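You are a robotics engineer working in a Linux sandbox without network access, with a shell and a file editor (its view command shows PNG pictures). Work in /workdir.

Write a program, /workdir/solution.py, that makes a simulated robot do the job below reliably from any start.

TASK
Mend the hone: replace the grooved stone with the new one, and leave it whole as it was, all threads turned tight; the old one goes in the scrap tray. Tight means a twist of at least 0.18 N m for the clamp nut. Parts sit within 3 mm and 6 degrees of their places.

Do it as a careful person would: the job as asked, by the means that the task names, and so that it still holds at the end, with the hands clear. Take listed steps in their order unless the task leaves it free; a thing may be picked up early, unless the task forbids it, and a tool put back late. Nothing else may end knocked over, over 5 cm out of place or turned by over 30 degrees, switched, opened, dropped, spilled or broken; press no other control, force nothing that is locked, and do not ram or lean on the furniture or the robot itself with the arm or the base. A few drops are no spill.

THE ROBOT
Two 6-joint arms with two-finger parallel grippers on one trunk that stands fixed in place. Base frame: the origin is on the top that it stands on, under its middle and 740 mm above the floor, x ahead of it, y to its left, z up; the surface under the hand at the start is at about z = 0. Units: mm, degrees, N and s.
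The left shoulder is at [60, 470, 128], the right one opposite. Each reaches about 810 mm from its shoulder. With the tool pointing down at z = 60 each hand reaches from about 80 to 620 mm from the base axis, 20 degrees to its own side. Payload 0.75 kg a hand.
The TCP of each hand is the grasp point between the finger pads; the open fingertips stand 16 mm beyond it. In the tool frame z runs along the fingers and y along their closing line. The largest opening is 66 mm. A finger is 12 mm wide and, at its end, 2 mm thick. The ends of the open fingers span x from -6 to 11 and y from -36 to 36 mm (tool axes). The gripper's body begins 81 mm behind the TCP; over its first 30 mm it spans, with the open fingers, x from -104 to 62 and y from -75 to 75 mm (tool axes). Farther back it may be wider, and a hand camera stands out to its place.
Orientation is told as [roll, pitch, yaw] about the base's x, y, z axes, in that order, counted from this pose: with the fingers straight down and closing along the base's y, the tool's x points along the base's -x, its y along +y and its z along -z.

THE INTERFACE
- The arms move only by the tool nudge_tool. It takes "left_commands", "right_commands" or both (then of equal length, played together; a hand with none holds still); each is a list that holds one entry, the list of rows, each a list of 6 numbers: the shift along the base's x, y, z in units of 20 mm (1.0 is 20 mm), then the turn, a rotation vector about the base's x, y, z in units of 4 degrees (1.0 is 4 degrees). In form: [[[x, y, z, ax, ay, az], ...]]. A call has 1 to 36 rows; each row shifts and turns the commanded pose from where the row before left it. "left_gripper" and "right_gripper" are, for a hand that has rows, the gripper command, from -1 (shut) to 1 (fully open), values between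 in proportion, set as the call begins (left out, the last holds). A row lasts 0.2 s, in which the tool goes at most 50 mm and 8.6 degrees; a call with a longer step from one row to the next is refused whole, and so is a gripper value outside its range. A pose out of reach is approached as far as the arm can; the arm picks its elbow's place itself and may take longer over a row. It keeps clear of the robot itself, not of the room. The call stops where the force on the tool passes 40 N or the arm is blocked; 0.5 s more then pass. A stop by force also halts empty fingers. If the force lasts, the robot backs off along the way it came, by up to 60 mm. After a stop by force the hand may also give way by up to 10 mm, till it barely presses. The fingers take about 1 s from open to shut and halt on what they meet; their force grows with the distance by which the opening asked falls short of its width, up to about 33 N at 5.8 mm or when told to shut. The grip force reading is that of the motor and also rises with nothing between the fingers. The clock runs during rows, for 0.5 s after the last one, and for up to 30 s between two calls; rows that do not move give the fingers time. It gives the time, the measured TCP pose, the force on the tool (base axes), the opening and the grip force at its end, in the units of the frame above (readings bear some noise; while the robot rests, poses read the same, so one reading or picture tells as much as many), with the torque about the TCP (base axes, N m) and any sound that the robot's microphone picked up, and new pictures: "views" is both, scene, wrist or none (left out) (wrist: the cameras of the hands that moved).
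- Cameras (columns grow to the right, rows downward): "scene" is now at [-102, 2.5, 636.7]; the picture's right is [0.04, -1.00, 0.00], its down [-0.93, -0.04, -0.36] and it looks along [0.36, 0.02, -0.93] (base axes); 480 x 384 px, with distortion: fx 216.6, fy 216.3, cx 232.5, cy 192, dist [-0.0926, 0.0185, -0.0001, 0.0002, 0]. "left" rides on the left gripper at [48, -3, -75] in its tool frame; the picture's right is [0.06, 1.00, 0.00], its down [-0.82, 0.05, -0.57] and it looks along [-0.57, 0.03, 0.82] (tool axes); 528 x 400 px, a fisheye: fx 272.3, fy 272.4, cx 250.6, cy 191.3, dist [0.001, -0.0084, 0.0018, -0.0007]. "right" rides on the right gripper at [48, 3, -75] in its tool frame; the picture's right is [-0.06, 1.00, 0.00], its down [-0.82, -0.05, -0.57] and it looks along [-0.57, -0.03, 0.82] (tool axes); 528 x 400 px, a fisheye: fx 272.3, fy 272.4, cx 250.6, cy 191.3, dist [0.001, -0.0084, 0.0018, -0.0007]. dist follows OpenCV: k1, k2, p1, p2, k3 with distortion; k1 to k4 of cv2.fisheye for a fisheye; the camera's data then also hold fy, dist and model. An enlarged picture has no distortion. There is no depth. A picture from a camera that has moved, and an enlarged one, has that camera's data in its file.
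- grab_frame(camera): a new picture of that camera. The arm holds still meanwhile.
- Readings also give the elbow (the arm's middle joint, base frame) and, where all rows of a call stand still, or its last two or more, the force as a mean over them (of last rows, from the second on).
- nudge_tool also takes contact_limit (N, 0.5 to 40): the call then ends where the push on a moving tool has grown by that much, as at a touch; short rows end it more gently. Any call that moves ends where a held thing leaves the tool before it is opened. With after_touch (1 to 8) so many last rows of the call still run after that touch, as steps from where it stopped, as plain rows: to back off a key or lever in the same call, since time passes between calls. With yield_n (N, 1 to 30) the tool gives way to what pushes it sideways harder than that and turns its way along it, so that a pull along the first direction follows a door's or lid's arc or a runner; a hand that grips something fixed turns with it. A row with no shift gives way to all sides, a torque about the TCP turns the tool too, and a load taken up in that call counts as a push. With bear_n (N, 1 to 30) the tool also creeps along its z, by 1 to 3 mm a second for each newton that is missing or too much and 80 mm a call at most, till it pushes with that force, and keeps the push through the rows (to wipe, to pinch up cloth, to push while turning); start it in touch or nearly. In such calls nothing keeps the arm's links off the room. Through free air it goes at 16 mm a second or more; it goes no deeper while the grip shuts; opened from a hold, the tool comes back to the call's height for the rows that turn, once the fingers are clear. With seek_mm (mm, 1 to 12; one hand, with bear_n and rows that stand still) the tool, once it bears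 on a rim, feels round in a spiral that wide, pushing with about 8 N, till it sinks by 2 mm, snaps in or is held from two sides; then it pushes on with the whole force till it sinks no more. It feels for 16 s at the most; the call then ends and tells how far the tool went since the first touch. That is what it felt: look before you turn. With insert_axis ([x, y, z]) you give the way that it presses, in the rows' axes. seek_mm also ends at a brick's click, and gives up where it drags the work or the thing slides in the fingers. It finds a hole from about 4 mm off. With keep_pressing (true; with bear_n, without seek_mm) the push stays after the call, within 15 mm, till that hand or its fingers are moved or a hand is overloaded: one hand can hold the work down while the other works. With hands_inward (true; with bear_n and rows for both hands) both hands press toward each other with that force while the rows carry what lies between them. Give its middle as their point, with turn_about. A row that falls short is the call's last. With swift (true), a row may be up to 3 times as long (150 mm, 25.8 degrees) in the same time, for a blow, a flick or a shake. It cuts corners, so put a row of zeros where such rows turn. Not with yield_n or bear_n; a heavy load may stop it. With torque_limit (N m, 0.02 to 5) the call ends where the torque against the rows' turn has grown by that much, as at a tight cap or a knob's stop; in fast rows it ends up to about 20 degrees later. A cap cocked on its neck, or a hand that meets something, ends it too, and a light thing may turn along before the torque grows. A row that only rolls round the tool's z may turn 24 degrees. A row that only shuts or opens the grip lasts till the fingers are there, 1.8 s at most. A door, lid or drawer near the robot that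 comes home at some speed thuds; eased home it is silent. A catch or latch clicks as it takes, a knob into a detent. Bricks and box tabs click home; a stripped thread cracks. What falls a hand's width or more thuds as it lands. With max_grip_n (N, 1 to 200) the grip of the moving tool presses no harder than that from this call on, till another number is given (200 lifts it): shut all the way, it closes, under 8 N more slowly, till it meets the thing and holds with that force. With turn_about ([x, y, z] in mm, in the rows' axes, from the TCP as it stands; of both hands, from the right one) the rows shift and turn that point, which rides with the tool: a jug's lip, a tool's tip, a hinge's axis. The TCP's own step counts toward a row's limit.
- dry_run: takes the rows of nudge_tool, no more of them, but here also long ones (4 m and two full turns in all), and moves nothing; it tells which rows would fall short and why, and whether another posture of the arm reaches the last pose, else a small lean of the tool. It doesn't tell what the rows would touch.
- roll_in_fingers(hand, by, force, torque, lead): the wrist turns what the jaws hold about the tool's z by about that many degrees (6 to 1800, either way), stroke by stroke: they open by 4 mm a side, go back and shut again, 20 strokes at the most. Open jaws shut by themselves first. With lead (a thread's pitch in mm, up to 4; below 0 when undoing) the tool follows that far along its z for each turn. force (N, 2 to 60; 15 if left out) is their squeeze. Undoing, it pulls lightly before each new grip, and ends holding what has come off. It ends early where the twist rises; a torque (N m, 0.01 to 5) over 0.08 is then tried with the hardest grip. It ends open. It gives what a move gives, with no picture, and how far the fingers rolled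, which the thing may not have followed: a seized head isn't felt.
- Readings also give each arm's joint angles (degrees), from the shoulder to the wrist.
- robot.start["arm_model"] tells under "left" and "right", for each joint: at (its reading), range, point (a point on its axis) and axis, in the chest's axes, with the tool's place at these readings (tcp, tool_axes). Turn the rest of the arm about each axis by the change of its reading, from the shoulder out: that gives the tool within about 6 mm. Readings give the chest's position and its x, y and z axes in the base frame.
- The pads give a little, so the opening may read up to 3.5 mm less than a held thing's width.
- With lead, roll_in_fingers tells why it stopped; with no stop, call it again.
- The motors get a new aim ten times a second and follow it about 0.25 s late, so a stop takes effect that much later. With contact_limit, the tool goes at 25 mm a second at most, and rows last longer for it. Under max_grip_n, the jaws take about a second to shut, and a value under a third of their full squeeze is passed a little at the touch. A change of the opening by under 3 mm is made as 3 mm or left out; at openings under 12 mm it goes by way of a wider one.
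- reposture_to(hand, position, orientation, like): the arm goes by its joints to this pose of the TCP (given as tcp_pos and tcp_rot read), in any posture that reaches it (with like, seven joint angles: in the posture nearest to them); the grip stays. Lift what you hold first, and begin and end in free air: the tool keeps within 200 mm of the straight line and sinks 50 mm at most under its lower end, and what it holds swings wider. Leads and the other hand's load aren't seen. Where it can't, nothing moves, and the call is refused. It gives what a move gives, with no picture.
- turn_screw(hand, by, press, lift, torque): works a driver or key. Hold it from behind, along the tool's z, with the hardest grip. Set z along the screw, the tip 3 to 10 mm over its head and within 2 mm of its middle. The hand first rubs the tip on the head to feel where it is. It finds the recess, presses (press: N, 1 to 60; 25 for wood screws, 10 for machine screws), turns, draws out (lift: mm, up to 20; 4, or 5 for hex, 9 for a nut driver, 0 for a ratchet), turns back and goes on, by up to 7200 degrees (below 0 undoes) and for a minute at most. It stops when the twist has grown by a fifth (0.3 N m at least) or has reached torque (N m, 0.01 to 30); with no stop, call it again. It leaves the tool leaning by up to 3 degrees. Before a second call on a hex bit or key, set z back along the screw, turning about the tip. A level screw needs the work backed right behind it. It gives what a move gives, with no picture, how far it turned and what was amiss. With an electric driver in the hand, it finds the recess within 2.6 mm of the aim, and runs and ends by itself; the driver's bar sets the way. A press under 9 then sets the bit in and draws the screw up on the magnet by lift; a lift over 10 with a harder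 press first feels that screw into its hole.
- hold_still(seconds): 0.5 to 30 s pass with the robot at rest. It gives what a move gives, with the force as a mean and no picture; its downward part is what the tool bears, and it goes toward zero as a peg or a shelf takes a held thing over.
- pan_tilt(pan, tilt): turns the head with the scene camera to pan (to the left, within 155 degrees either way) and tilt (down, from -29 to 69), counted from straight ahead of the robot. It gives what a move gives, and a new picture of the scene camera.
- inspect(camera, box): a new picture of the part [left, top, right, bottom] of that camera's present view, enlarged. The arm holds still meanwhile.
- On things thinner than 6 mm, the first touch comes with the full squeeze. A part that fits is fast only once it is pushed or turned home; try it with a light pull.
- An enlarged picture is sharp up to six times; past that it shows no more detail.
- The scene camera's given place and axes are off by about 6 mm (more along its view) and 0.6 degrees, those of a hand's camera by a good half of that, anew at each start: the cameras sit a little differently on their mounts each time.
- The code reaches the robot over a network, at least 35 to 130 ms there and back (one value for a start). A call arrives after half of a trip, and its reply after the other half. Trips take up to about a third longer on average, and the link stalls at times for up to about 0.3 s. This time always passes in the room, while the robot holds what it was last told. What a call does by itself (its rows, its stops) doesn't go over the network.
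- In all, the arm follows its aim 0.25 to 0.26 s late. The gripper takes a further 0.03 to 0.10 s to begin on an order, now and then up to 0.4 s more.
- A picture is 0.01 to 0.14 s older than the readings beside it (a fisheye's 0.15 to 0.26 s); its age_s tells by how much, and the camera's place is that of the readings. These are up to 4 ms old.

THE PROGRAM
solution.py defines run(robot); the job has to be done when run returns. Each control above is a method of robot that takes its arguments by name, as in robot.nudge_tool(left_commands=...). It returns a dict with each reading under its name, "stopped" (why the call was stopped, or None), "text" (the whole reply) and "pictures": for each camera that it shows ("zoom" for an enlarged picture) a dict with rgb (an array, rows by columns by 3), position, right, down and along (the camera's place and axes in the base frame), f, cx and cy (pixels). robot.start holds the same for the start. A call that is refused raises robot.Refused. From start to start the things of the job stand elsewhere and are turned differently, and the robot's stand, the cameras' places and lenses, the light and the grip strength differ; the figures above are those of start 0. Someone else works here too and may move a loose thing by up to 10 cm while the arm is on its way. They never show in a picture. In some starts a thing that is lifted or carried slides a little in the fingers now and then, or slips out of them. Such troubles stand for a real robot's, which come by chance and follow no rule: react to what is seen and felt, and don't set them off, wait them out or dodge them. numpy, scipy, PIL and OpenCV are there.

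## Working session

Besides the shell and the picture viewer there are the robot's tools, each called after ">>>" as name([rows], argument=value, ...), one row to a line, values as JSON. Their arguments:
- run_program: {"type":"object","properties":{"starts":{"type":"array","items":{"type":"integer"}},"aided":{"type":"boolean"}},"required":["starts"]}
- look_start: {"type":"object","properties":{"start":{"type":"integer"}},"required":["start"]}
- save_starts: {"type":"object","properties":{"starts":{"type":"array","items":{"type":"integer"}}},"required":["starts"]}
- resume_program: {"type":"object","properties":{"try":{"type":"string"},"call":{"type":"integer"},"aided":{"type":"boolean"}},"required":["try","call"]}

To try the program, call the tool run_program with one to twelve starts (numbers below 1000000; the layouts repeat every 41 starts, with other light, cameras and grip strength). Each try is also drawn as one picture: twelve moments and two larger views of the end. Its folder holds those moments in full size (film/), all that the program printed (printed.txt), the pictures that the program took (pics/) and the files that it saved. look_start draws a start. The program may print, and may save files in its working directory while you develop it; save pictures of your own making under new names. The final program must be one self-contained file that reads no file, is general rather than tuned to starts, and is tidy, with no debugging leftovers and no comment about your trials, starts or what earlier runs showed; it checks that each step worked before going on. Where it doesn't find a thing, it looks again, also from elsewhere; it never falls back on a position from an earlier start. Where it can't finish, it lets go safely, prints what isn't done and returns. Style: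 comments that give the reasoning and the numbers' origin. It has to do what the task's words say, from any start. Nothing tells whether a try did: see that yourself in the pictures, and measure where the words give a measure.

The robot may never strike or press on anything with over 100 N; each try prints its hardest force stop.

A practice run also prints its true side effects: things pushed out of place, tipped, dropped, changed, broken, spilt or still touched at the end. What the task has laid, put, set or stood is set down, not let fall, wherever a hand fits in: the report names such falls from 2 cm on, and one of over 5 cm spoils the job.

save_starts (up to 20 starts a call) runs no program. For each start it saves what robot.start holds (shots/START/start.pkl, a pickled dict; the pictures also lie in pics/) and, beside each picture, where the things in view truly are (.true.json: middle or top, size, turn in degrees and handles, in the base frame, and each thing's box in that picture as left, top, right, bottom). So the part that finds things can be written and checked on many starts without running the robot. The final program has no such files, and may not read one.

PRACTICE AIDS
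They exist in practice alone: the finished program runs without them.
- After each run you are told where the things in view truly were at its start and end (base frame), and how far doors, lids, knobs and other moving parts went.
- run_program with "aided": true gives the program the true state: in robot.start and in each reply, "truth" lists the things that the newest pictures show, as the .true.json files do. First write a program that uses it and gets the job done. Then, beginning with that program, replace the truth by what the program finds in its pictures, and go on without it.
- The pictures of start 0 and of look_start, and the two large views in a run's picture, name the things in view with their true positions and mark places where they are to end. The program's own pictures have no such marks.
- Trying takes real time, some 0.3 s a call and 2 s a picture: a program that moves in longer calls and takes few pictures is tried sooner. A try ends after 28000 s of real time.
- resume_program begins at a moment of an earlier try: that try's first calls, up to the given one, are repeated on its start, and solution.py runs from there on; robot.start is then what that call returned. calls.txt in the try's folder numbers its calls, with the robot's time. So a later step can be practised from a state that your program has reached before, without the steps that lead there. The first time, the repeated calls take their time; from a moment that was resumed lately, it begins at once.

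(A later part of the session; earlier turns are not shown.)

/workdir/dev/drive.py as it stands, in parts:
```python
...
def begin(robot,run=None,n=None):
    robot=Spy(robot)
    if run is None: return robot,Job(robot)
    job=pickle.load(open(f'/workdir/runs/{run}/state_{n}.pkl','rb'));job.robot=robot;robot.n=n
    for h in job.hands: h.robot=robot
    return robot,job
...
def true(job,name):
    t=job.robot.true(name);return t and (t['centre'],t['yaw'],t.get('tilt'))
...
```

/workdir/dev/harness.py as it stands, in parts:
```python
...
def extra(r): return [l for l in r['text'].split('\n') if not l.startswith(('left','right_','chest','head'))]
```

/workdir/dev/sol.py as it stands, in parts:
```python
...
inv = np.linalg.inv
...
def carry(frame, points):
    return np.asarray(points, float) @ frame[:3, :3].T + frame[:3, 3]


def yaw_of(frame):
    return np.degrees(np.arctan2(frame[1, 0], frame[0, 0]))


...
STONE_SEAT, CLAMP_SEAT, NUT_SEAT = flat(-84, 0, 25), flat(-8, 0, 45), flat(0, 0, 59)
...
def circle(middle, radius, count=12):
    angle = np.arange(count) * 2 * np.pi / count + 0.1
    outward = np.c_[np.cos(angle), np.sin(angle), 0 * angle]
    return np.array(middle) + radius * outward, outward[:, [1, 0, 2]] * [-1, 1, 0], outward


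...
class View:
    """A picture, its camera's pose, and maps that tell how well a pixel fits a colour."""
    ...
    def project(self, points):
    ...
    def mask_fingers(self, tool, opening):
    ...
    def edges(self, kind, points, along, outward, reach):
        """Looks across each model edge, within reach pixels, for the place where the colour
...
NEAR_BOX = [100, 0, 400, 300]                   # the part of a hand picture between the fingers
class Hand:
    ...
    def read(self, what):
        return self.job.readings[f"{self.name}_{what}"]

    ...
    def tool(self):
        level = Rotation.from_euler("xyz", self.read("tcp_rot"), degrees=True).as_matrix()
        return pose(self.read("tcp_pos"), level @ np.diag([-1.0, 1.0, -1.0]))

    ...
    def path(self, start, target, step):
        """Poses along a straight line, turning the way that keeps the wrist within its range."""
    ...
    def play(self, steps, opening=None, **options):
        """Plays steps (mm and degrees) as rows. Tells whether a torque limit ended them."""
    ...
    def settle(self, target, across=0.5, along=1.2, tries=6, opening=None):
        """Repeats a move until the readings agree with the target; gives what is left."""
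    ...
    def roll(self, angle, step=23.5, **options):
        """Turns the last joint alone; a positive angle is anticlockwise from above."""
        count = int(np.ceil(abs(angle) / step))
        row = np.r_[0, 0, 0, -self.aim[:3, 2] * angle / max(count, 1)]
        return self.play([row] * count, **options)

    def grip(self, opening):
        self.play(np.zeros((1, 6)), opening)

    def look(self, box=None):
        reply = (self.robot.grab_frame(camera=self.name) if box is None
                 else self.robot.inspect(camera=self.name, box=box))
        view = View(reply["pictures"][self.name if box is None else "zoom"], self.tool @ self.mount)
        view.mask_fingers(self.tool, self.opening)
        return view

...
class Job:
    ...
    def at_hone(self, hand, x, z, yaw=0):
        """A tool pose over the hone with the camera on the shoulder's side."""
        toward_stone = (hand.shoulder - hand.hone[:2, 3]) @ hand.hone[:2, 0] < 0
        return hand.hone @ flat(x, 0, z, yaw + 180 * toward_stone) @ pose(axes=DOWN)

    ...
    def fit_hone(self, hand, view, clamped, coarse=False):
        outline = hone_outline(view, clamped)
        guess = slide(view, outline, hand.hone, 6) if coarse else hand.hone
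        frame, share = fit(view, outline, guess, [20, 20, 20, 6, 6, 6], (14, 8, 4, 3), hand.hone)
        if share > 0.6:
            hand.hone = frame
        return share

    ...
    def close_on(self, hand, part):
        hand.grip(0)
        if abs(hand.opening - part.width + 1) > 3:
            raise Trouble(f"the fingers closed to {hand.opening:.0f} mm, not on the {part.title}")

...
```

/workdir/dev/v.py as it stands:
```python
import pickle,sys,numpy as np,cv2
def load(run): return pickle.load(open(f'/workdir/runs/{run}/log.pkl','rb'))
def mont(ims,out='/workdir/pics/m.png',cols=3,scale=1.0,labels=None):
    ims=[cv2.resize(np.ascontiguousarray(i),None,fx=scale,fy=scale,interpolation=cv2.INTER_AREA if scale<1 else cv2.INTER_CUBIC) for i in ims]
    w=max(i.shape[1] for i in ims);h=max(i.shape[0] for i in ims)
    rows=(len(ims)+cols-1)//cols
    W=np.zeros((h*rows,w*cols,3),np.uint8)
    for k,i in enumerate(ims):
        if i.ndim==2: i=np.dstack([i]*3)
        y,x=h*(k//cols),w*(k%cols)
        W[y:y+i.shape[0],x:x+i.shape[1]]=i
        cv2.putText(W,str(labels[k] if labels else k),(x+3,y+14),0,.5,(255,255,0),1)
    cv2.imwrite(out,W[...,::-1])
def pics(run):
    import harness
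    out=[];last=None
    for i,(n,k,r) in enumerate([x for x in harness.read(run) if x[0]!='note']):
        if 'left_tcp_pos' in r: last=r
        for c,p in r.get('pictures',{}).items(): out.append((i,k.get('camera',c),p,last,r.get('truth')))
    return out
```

>>> resume_program(try="018_start1", call=114, aided=true)

```text
start 1: the program crashed; ended at 186 s after 1 calls; force stops 0; side effects: hn nut is still touched; picture: runs/019_start1/film.png
truly, at the start (base frame, mm): new stone middle [201.0, 296.0, 13.0], turned -12.0 degrees; stone clamp middle [145.0, -1.0, 45.0], turned -90.0 degrees; clamp nut middle [145.0, -9.0, 59.0], turned -90.0 degrees; grooved stone middle [145.0, 75.0, 25.0], turned -90.0 degrees; tray top [56.0, -178.0, 4.0], turned -70.0 degrees; honing leaflet middle [416.0, 19.0, 133.0], turned -74.0 degrees; scrap tray middle [56.0, -178.0, 13.0], turned -70.0 degrees
truly, at the end (base frame, mm): new stone middle [201.0, 296.0, 13.0], turned -12.0 degrees; stone clamp middle [145.0, -1.0, 45.0], turned -90.0 degrees; clamp nut middle [146.0, -6.0, 91.0], turned 150.0 degrees; grooved stone middle [145.0, 75.0, 25.0], turned -90.0 degrees; tray top [56.0, -178.0, 4.0], turned -70.0 degrees; scrap tray middle [56.0, -178.0, 13.0], turned -70.0 degrees; honing leaflet middle [416.0, 19.0, 133.0], turned -74.0 degrees
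Traceback (most recent call last):
  File "solution.py", line 5, in run
    robot,job=begin(robot,run,n+1); h=job.near
              ~~~~~^^^^^^^^^^^^^^^
  File "/workdir/dev/drive.py", line 16, in begin
    job=pickle.load(open(f'/workdir/runs/{run}/state_{n}.pkl','rb'));job.robot=robot;robot.n=n
                    ~~~~^^^^^^^^^^^^^^^^^^^^^^^^^^^^^^^^^^^^^^^^^^^
FileNotFoundError: [Errno 2] No such file or directory: '/workdir/runs/018_start1/state_115.pkl'
```

```bash
cd /workdir; sed -i "/run,n={146/d; s/begin(robot,run,n+1)/begin(robot,'018_start1',114)/" solution.py; head -6 solution.py
```

```text
import sys; sys.path.insert(0,'/workdir/dev')
from drive import *; from drive import _fit
def run(robot):
    robot,job=begin(robot,'018_start1',114); h=job.near
    job.nut.in_hand=inv(job.nut.grasp)
    g=job.free_spot(h);print('spot',g[:2,3])
```

>>> resume_program(try="018_start1", call=114, aided=true)

```text
start 1: the program ran to its end; ended at 294 s after 76 calls; force stops 0; side effects: none; picture: runs/020_start1/film.png
truly, at the start (base frame, mm): new stone middle [201.0, 296.0, 13.0], turned -12.0 degrees; stone clamp middle [145.0, -1.0, 45.0], turned -90.0 degrees; clamp nut middle [145.0, -9.0, 59.0], turned -90.0 degrees; grooved stone middle [145.0, 75.0, 25.0], turned -90.0 degrees; tray top [56.0, -178.0, 4.0], turned -70.0 degrees; honing leaflet middle [416.0, 19.0, 133.0], turned -74.0 degrees; scrap tray middle [56.0, -178.0, 13.0], turned -70.0 degrees
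truly, at the end (base frame, mm): new stone middle [201.0, 296.0, 13.0], turned -12.0 degrees; stone clamp middle [264.0, -25.0, 7.0], turned -89.0 degrees; clamp nut middle [176.0, -115.0, 7.0], turned 151.0 degrees; grooved stone middle [58.0, -177.0, 17.0], turned -71.0 degrees; tray top [56.0, -178.0, 4.0], turned -70.0 degrees; scrap tray middle [56.0, -178.0, 13.0], turned -70.0 degrees; honing leaflet middle [416.0, 19.0, 133.0], turned -74.0 degrees
spot [ 172.94 -110.35]
    fit 0.91 [-2.5 -0.  -2.5 -0.  -0.7 -0. ]
[-2.63  0.03  2.49 -0.03  0.73  0.  ]
put 13.221439089429968
([176.0, -115.0, 7.0], 151.0, 0)
== state 133 t 209.0 nut down
    fit 0.91 [ 0.4 -0.3 -2.1  0.1  0.2  0. ]
    fit 1.00 [ 1.1 -0.7  1.2 -0.2 -0.1 -0. ]
[ 0.82 -0.02 -0.45 -0.13  0.01  0.02]
spot [262.69 -20.65]
put 8.815196627951604
([264.0, -25.0, 7.0], -89.0, 0)
== state 156 t 241.1 clamp down
    fit 0.93 [-0.1 -1.5 -1.5 -0.1 -0.3 -0.2]
    fit 0.87 [ 1.  -0.8  0.8 -0.   0.2  0.1]
[ 1.02 -0.04 -1.03  0.05 -0.22 -0.01]
put 8.148540016583507
([58.0, -177.0, 17.0], -71.0, 0)
== state 181 t 280.3 old down
    fit 0.90 [ 0.5 -0.4 -0.2 -0.1  0.3  0. ]
```

```bash
cd /workdir; python3 - <<'EOF'
import sys; sys.path.insert(0,'/workdir/dev')
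from v import *
P=[p for p in pics('020_start1') if p[1]!='scene' and p[0]>0]
print(len(P),[p[0] for p in P])
mont([P[i][2]['rgb'] for i in (0,2,3,5,6,7,9,10,13,14,15,16)],cols=4,scale=.9)
EOF
```

```text
17 [3, 4, 17, 18, 21, 28, 29, 41, 44, 53, 55, 66, 69, 70, 72, 74, 76]
```

View /workdir/pics/m.png

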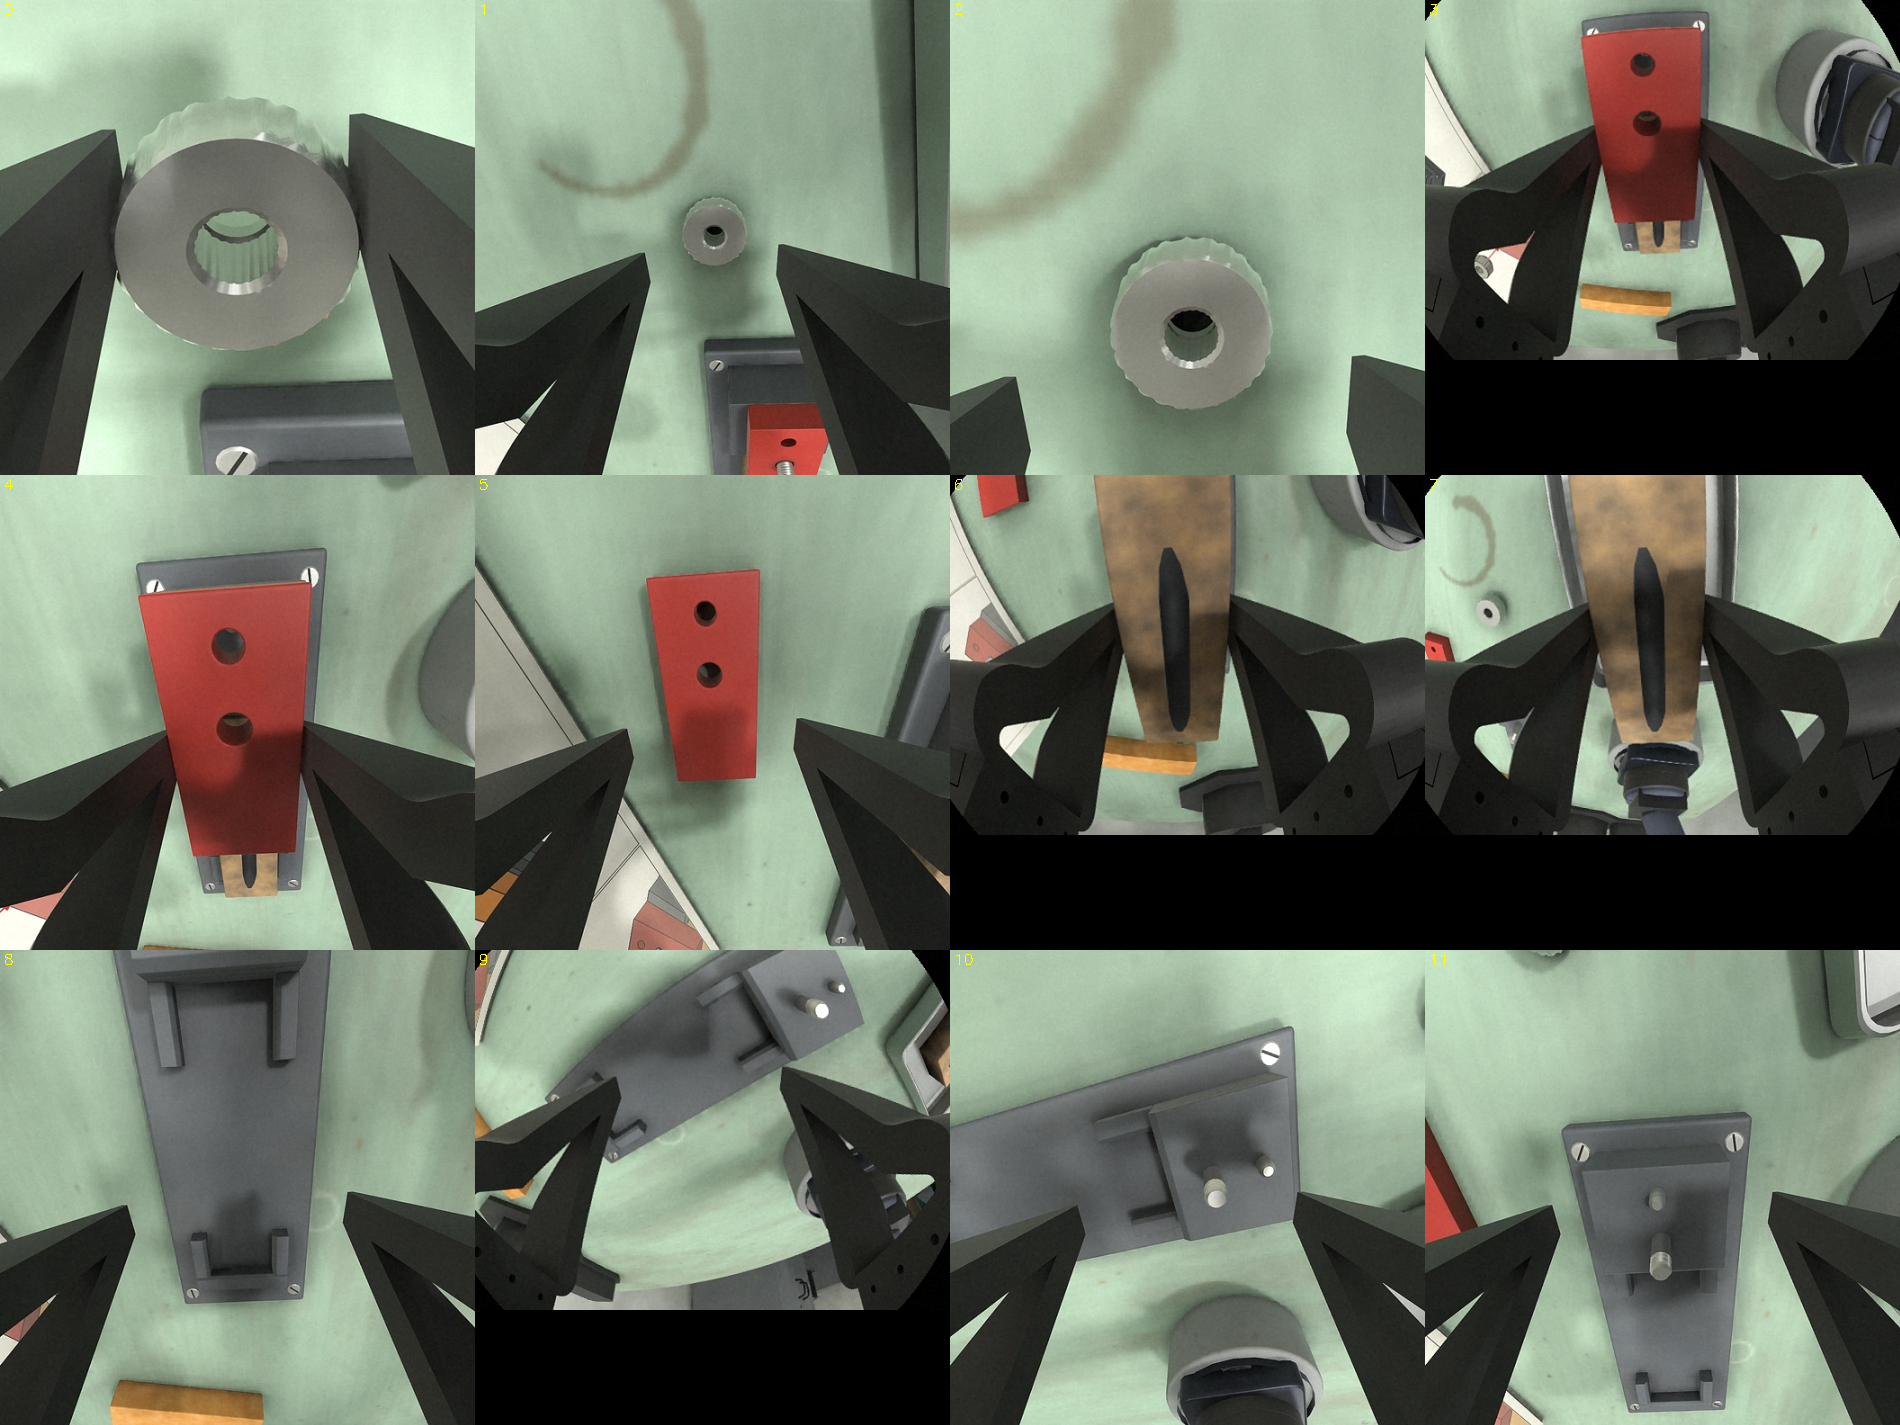

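```bash
cd /workdir; cat > solution.py <<'EOF'
import sys; sys.path.insert(0,'/workdir/dev')
from drive import *; from drive import _fit
def run(robot):
    robot,job=begin(robot,'018_start1',14); h=job.near
    for z in (95,84,73):
        h.settle(job.at_hone(h,0,z));v=h.look(NEAR_BOX);job.fit_hone(h,v,True);v=h.look([170,60,330,220]);v.image=v.maps=None
        pickle.dump((h.hone,h.tool@h.mount,h.tool,h.opening),open(f'cam{z}.pkl','wb'))
    h.settle(job.at_hone(h,0,71),opening=38);job.close_on(h,job.nut)
    def step(a):
        h.roll(a);h.play(np.zeros((2,6)));t=job.robot.true('clamp nut');print('%.1f'%yaw_of(inv(h.hone)@h.tool),'tq',h.read('torque')[2],'nut',t and t['yaw'],extra(job.readings)[1:])
    for k in range(9): step(5)
    print('back')
    for k in range(22): step(-4)
    h.grip(40)
EOF
```

```text
(no output)
```

>>> resume_program(try="018_start1", call=14, aided=true)

```text
start 1: the program ran to its end; ended at 100 s after 111 calls; force stops 0; side effects: none; picture: runs/021_start1/film.png
truly, at the start (base frame, mm): new stone middle [201.0, 296.0, 13.0], turned -12.0 degrees; stone clamp middle [145.0, -1.0, 45.0], turned -90.0 degrees; clamp nut middle [145.0, -9.0, 59.0], turned -90.0 degrees; grooved stone middle [145.0, 75.0, 25.0], turned -90.0 degrees; tray top [56.0, -178.0, 4.0], turned -70.0 degrees; honing leaflet middle [416.0, 19.0, 133.0], turned -74.0 degrees; scrap tray middle [56.0, -178.0, 13.0], turned -70.0 degrees
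truly, at the end (base frame, mm): new stone middle [201.0, 296.0, 13.0], turned -12.0 degrees; stone clamp middle [145.0, -1.0, 45.0], turned -90.0 degrees; clamp nut middle [145.0, -9.0, 59.0], turned -110.0 degrees; grooved stone middle [145.0, 75.0, 25.0], turned -90.0 degrees; tray top [56.0, -178.0, 4.0], turned -70.0 degrees; scrap tray middle [56.0, -178.0, 13.0], turned -70.0 degrees; honing leaflet middle [416.0, 19.0, 133.0], turned -74.0 degrees
 tq -0.09 nut -66.0 ["right joints allow a turn about the tool's z of: [200.0, -140.0]"]
29.6 tq -0.04 nut -61.0 ["right joints allow a turn about the tool's z of: [210.0, -130.0]"]
34.6 tq -0.04 nut -55.0 ["right joints allow a turn about the tool's z of: [210.0, -130.0]"]
39.6 tq -0.02 nut -51.0 ["right joints allow a turn about the tool's z of: [220.0, -120.0]"]
44.7 tq -0.02 nut -45.0 ["right joints allow a turn about the tool's z of: [220.0, -120.0]"]
back
41.5 tq 0.1 nut -49.0 ["right joints allow a turn about the tool's z of: [220.0, -120.0]"]
37.5 tq 0.01 nut -53.0 ["right joints allow a turn about the tool's z of: [220.0, -130.0]"]
33.6 tq 0.06 nut -57.0 ["right joints allow a turn about the tool's z of: [210.0, -130.0]"]
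29.5 tq 0.07 nut -61.0 ["right joints allow a turn about the tool's z of: [210.0, -130.0]"]
25.5 tq 0.02 nut -65.0 ["right joints allow a turn about the tool's z of: [200.0, -140.0]"]
21.5 tq 0.07 nut -69.0 ["right joints allow a turn about the tool's z of: [200.0, -140.0]"]
17.6 tq 0.06 nut -72.0 ["right joints allow a turn about the tool's z of: [200.0, -150.0]"]
13.8 tq 0.0 nut -76.0 ["right joints allow a turn about the tool's z of: [190.0, -150.0]"]
9.8 tq 0.06 nut -80.0 ["right joints allow a turn about the tool's z of: [190.0, -150.0]"]
5.9 tq 0.11 nut -84.0 ["right joints allow a turn about the tool's z of: [180.0, -160.0]"]
1.9 tq 0.14 nut -88.0 ["right joints allow a turn about the tool's z of: [180.0, -160.0]"]
-1.7 tq 0.16 nut -92.0 ["right joints allow a turn about the tool's z of: [180.0, -170.0]"]
-5.6 tq 0.18 nut -96.0 ["right joints allow a turn about the tool's z of: [170.0, -170.0]"]
-9.4 tq 0.22 nut -99.0 ["right joints allow a turn about the tool's z of: [170.0, -170.0]"]
-13.6 tq 0.22 nut -100.0 ["right joints allow a turn about the tool's z of: [160.0, -180.0]"]
-17.8 tq 0.12 nut -100.0 ["right joints allow a turn about the tool's z of: [160.0, -180.0]"]
-21.9 tq 0.14 nut -100.0 ["right joints allow a turn about the tool's z of: [160.0, -190.0]"]
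-25.3 tq 0.25 nut -100.0 ["right joints allow a turn about the tool's z of: [150.0, -190.0]"]
-29.0 tq 0.28 nut -103.0 ["right joints allow a turn about the tool's z of: [150.0, -190.0]"]
-32.7 tq 0.32 nut -105.0 ["right joints allow a turn about the tool's z of: [140.0, -200.0]"]
-36.2 tq 0.36 nut -108.0 ["right joints allow a turn about the tool's z of: [140.0, -200.0]"]
-40.0 tq 0.4 nut -110.0 ["right joints allow a turn about the tool's z of: [140.0, -210.0]"]
```

```bash
cd /workdir; head -9 runs/021_start1/printed.txt | cut -c1-50; tail -3 runs/021_start1/calls.txt; cat > dev/t8.py <<'EOF'
import sys;sys.path.insert(0,'/workdir/dev')
from sol import *; from v import *
np.set_printoptions(precision=2,suppress=True)
P=[p for p in pics('021_start1') if p[1]=='right' and p[0]>0]
ims=[]
for z,p in zip((95,84,73),P[1::2]):
    H,C,T,w=pickle.load(open(f'/workdir/runs/021_start1/cam{z}.pkl','rb'));v=View(p[2],C);v.mask_fingers(T,w);F=H@NUT_SEAT;im=p[2]['rgb'].copy()
    for r0,reach in((12.5,5),(5.0,5)):
        pts,al,ou=circle((0,0,7),r0,48);q,n,ok=v.edges('any',carry(F,pts),al@F[:3,:3].T,ou@F[:3,:3].T,reach)
        for a in q[ok]: cv2.circle(im,tuple(np.rint(a).astype(int)),1,(0,0,255),-1)
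        from scipy.optimize import least_squares
        f=lambda x:((v.project(carry(F,ou*x[2]+[x[0],x[1],7]))-q)*n).sum(1)[ok]
        s=least_squares(f,[0,0,r0],loss='cauchy',f_scale=.7);print(z,s.x,ok.sum(),np.abs(s.fun).mean())
    ims.append(im)
mont(ims)
EOF
python3 dev/t8.py
cat > solution.py <<'EOF'
import sys; sys.path.insert(0,'/workdir/dev')
from drive import *; from drive import _fit
def run(robot):
    robot,job=begin(robot,'018_start1',14); h=job.near
    h.settle(job.at_hone(h,0,71,100),opening=38);job.close_on(h,job.nut)
    for k in range(22):
        h.roll(-8);h.play(np.zeros((1,6)));t=job.robot.true('clamp nut');print('%.1f'%yaw_of(inv(h.hone)@h.tool),'tq',h.read('torque')[2],'nut',t and t['yaw'],h.opening,[e for e in extra(job.readings)[1:] if 'allow' not in e])
    h.grip(40)
EOF
```

```text
    fit 0.88 [ 0.3 -0.2 -0.9 -0.   0.   0.1]
    fit 0.87 [ 0.5 -0.4 -0.1  0.  -0.1  0. ]
    fit 0.87 [-0.  -0.2 -0.2 -0.  -0.  -0. ]
4.4 tq -0.05 nut -86.0 ["right joints allow a turn
9.6 tq -0.04 nut -81.0 ["right joints allow a turn
14.7 tq -0.02 nut -75.0 ["right joints allow a tur
19.6 tq -0.02 nut -70.0 ["right joints allow a tur
24.6 tq -0.09 nut -66.0 ["right joints allow a tur
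29.6 tq -0.04 nut -61.0 ["right joints allow a tur
123 98.5 s nudge_tool
124 98.6 s grab_frame
125 99.6 s nudge_tool
95 [ 0.57 -0.18 12.57] 48 1.1938056231109897
95 [ 0.22 -0.16  4.85] 48 1.356871462359311
84 [-0.13 -0.01 12.67] 48 1.0916728942452723
84 [-0.06 -0.01  5.24] 48 2.8750438200021278
73 [-0.17  0.01 12.66] 48 1.2514676852617803
73 [-0.11  0.01  5.25] 48 2.394445493025111
```

View /workdir/pics/m.png

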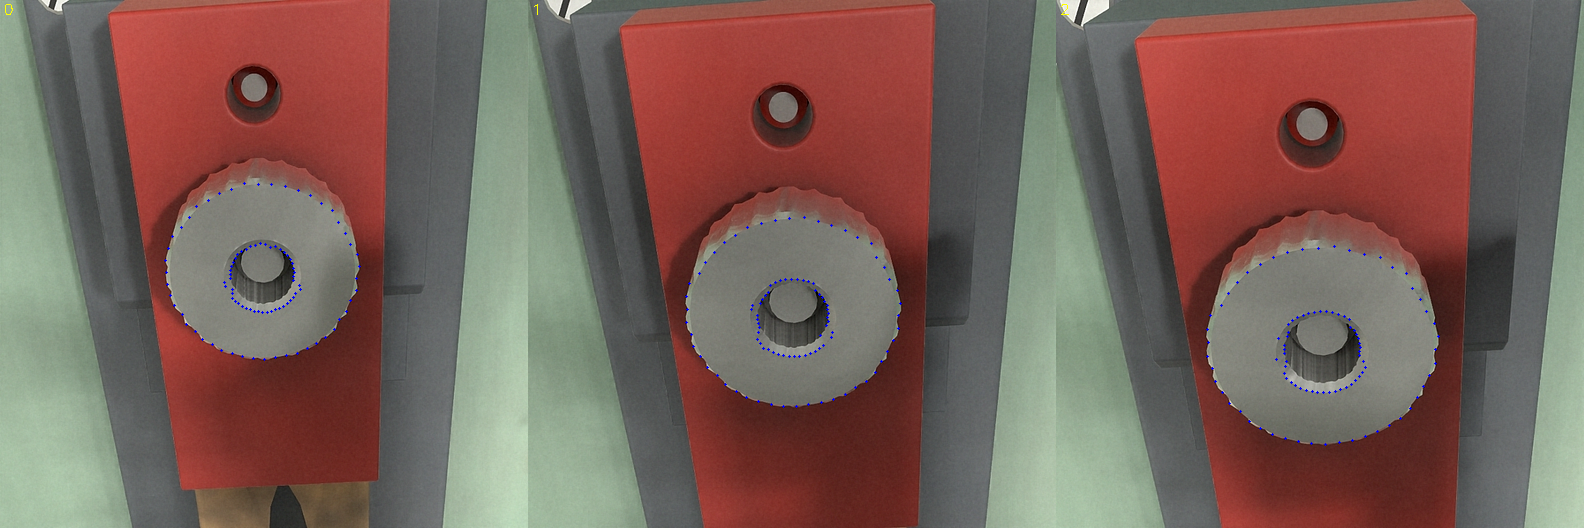

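>>> resume_program(try="018_start1", call=14, aided=true)

```text
start 1: the program crashed; ended at 54 s after 44 calls; force stops 1, the hardest at 44 N; side effects: hn nut is still touched; picture: runs/022_start1/film.png
truly, at the start (base frame, mm): new stone middle [201.0, 296.0, 13.0], turned -12.0 degrees; stone clamp middle [145.0, -1.0, 45.0], turned -90.0 degrees; clamp nut middle [145.0, -9.0, 59.0], turned -90.0 degrees; grooved stone middle [145.0, 75.0, 25.0], turned -90.0 degrees; tray top [56.0, -178.0, 4.0], turned -70.0 degrees; honing leaflet middle [416.0, 19.0, 133.0], turned -74.0 degrees; scrap tray middle [56.0, -178.0, 13.0], turned -70.0 degrees
truly, at the end (base frame, mm): new stone middle [201.0, 296.0, 13.0], turned -12.0 degrees; stone clamp middle [145.0, -1.0, 45.0], turned -90.0 degrees; clamp nut middle [145.0, -9.0, 59.0], turned -107.0 degrees; grooved stone middle [145.0, 75.0, 25.0], turned -90.0 degrees; tray top [56.0, -178.0, 4.0], turned -70.0 degrees; scrap tray middle [56.0, -178.0, 13.0], turned -70.0 degrees; honing leaflet middle [416.0, 19.0, 133.0], turned -74.0 degrees
93.7 tq 0.23 nut -96.0 24.3 []
86.3 tq 0.31 nut -104.0 24.3 []
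77.9 tq 0.32 nut -107.0 24.5 []
68.7 tq 0.13 nut -107.0 23.9 []
61.5 tq 0.28 nut -107.0 23.8 []
52.5 tq 0.11 nut -107.0 22.7 []
44.5 tq 0.16 nut -107.0 21.2 []
36.8 tq 0.16 nut -107.0 20.2 []
28.2 tq 0.14 nut -107.0 17.8 []
21.1 tq 0.23 nut -107.0 16.6 []
13.7 tq 0.31 nut -107.0 13.1 []
6.7 tq 0.38 nut -107.0 11.5 []
-3.1 tq 0.13 nut -107.0 6.7 []
  [58] stopped: stopped in row 1 (right hand): the force on the tool passed its limit at 44 N (the readings are from after the stop); the commanded pose is now the measured one
Traceback (most recent call last):
  File "solution.py", line 7, in run
    h.roll(-8);h.play(np.zeros((1,6)));t=job.robot.true('clamp nut');print('%.1f'%yaw_of(inv(h.hone)@h.tool),'tq',h.read('torque')[2],'nut',t and t['yaw'],h.opening,[e for e in extra(job.readings)[1:] if 'allow' not in e])
    ~~~~~~^^^^
  File "/workdir/dev/sol.py", line 614, in roll
    return self.play([row] * count, **options)
           ~~~~~~~~~^^^^^^^^^^^^^^^^^^^^^^^^^^
  File "/workdir/dev/sol.py", line 540, in play
    raise Trouble(f"the {self.name} arm was stopped ({stopped})")
sol.Trouble: the right arm was stopped (stopped in row 1 (right hand): the force on the tool passed its limit at 44 N (the readings are from after the stop); the commanded pose is now the measured one)
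```

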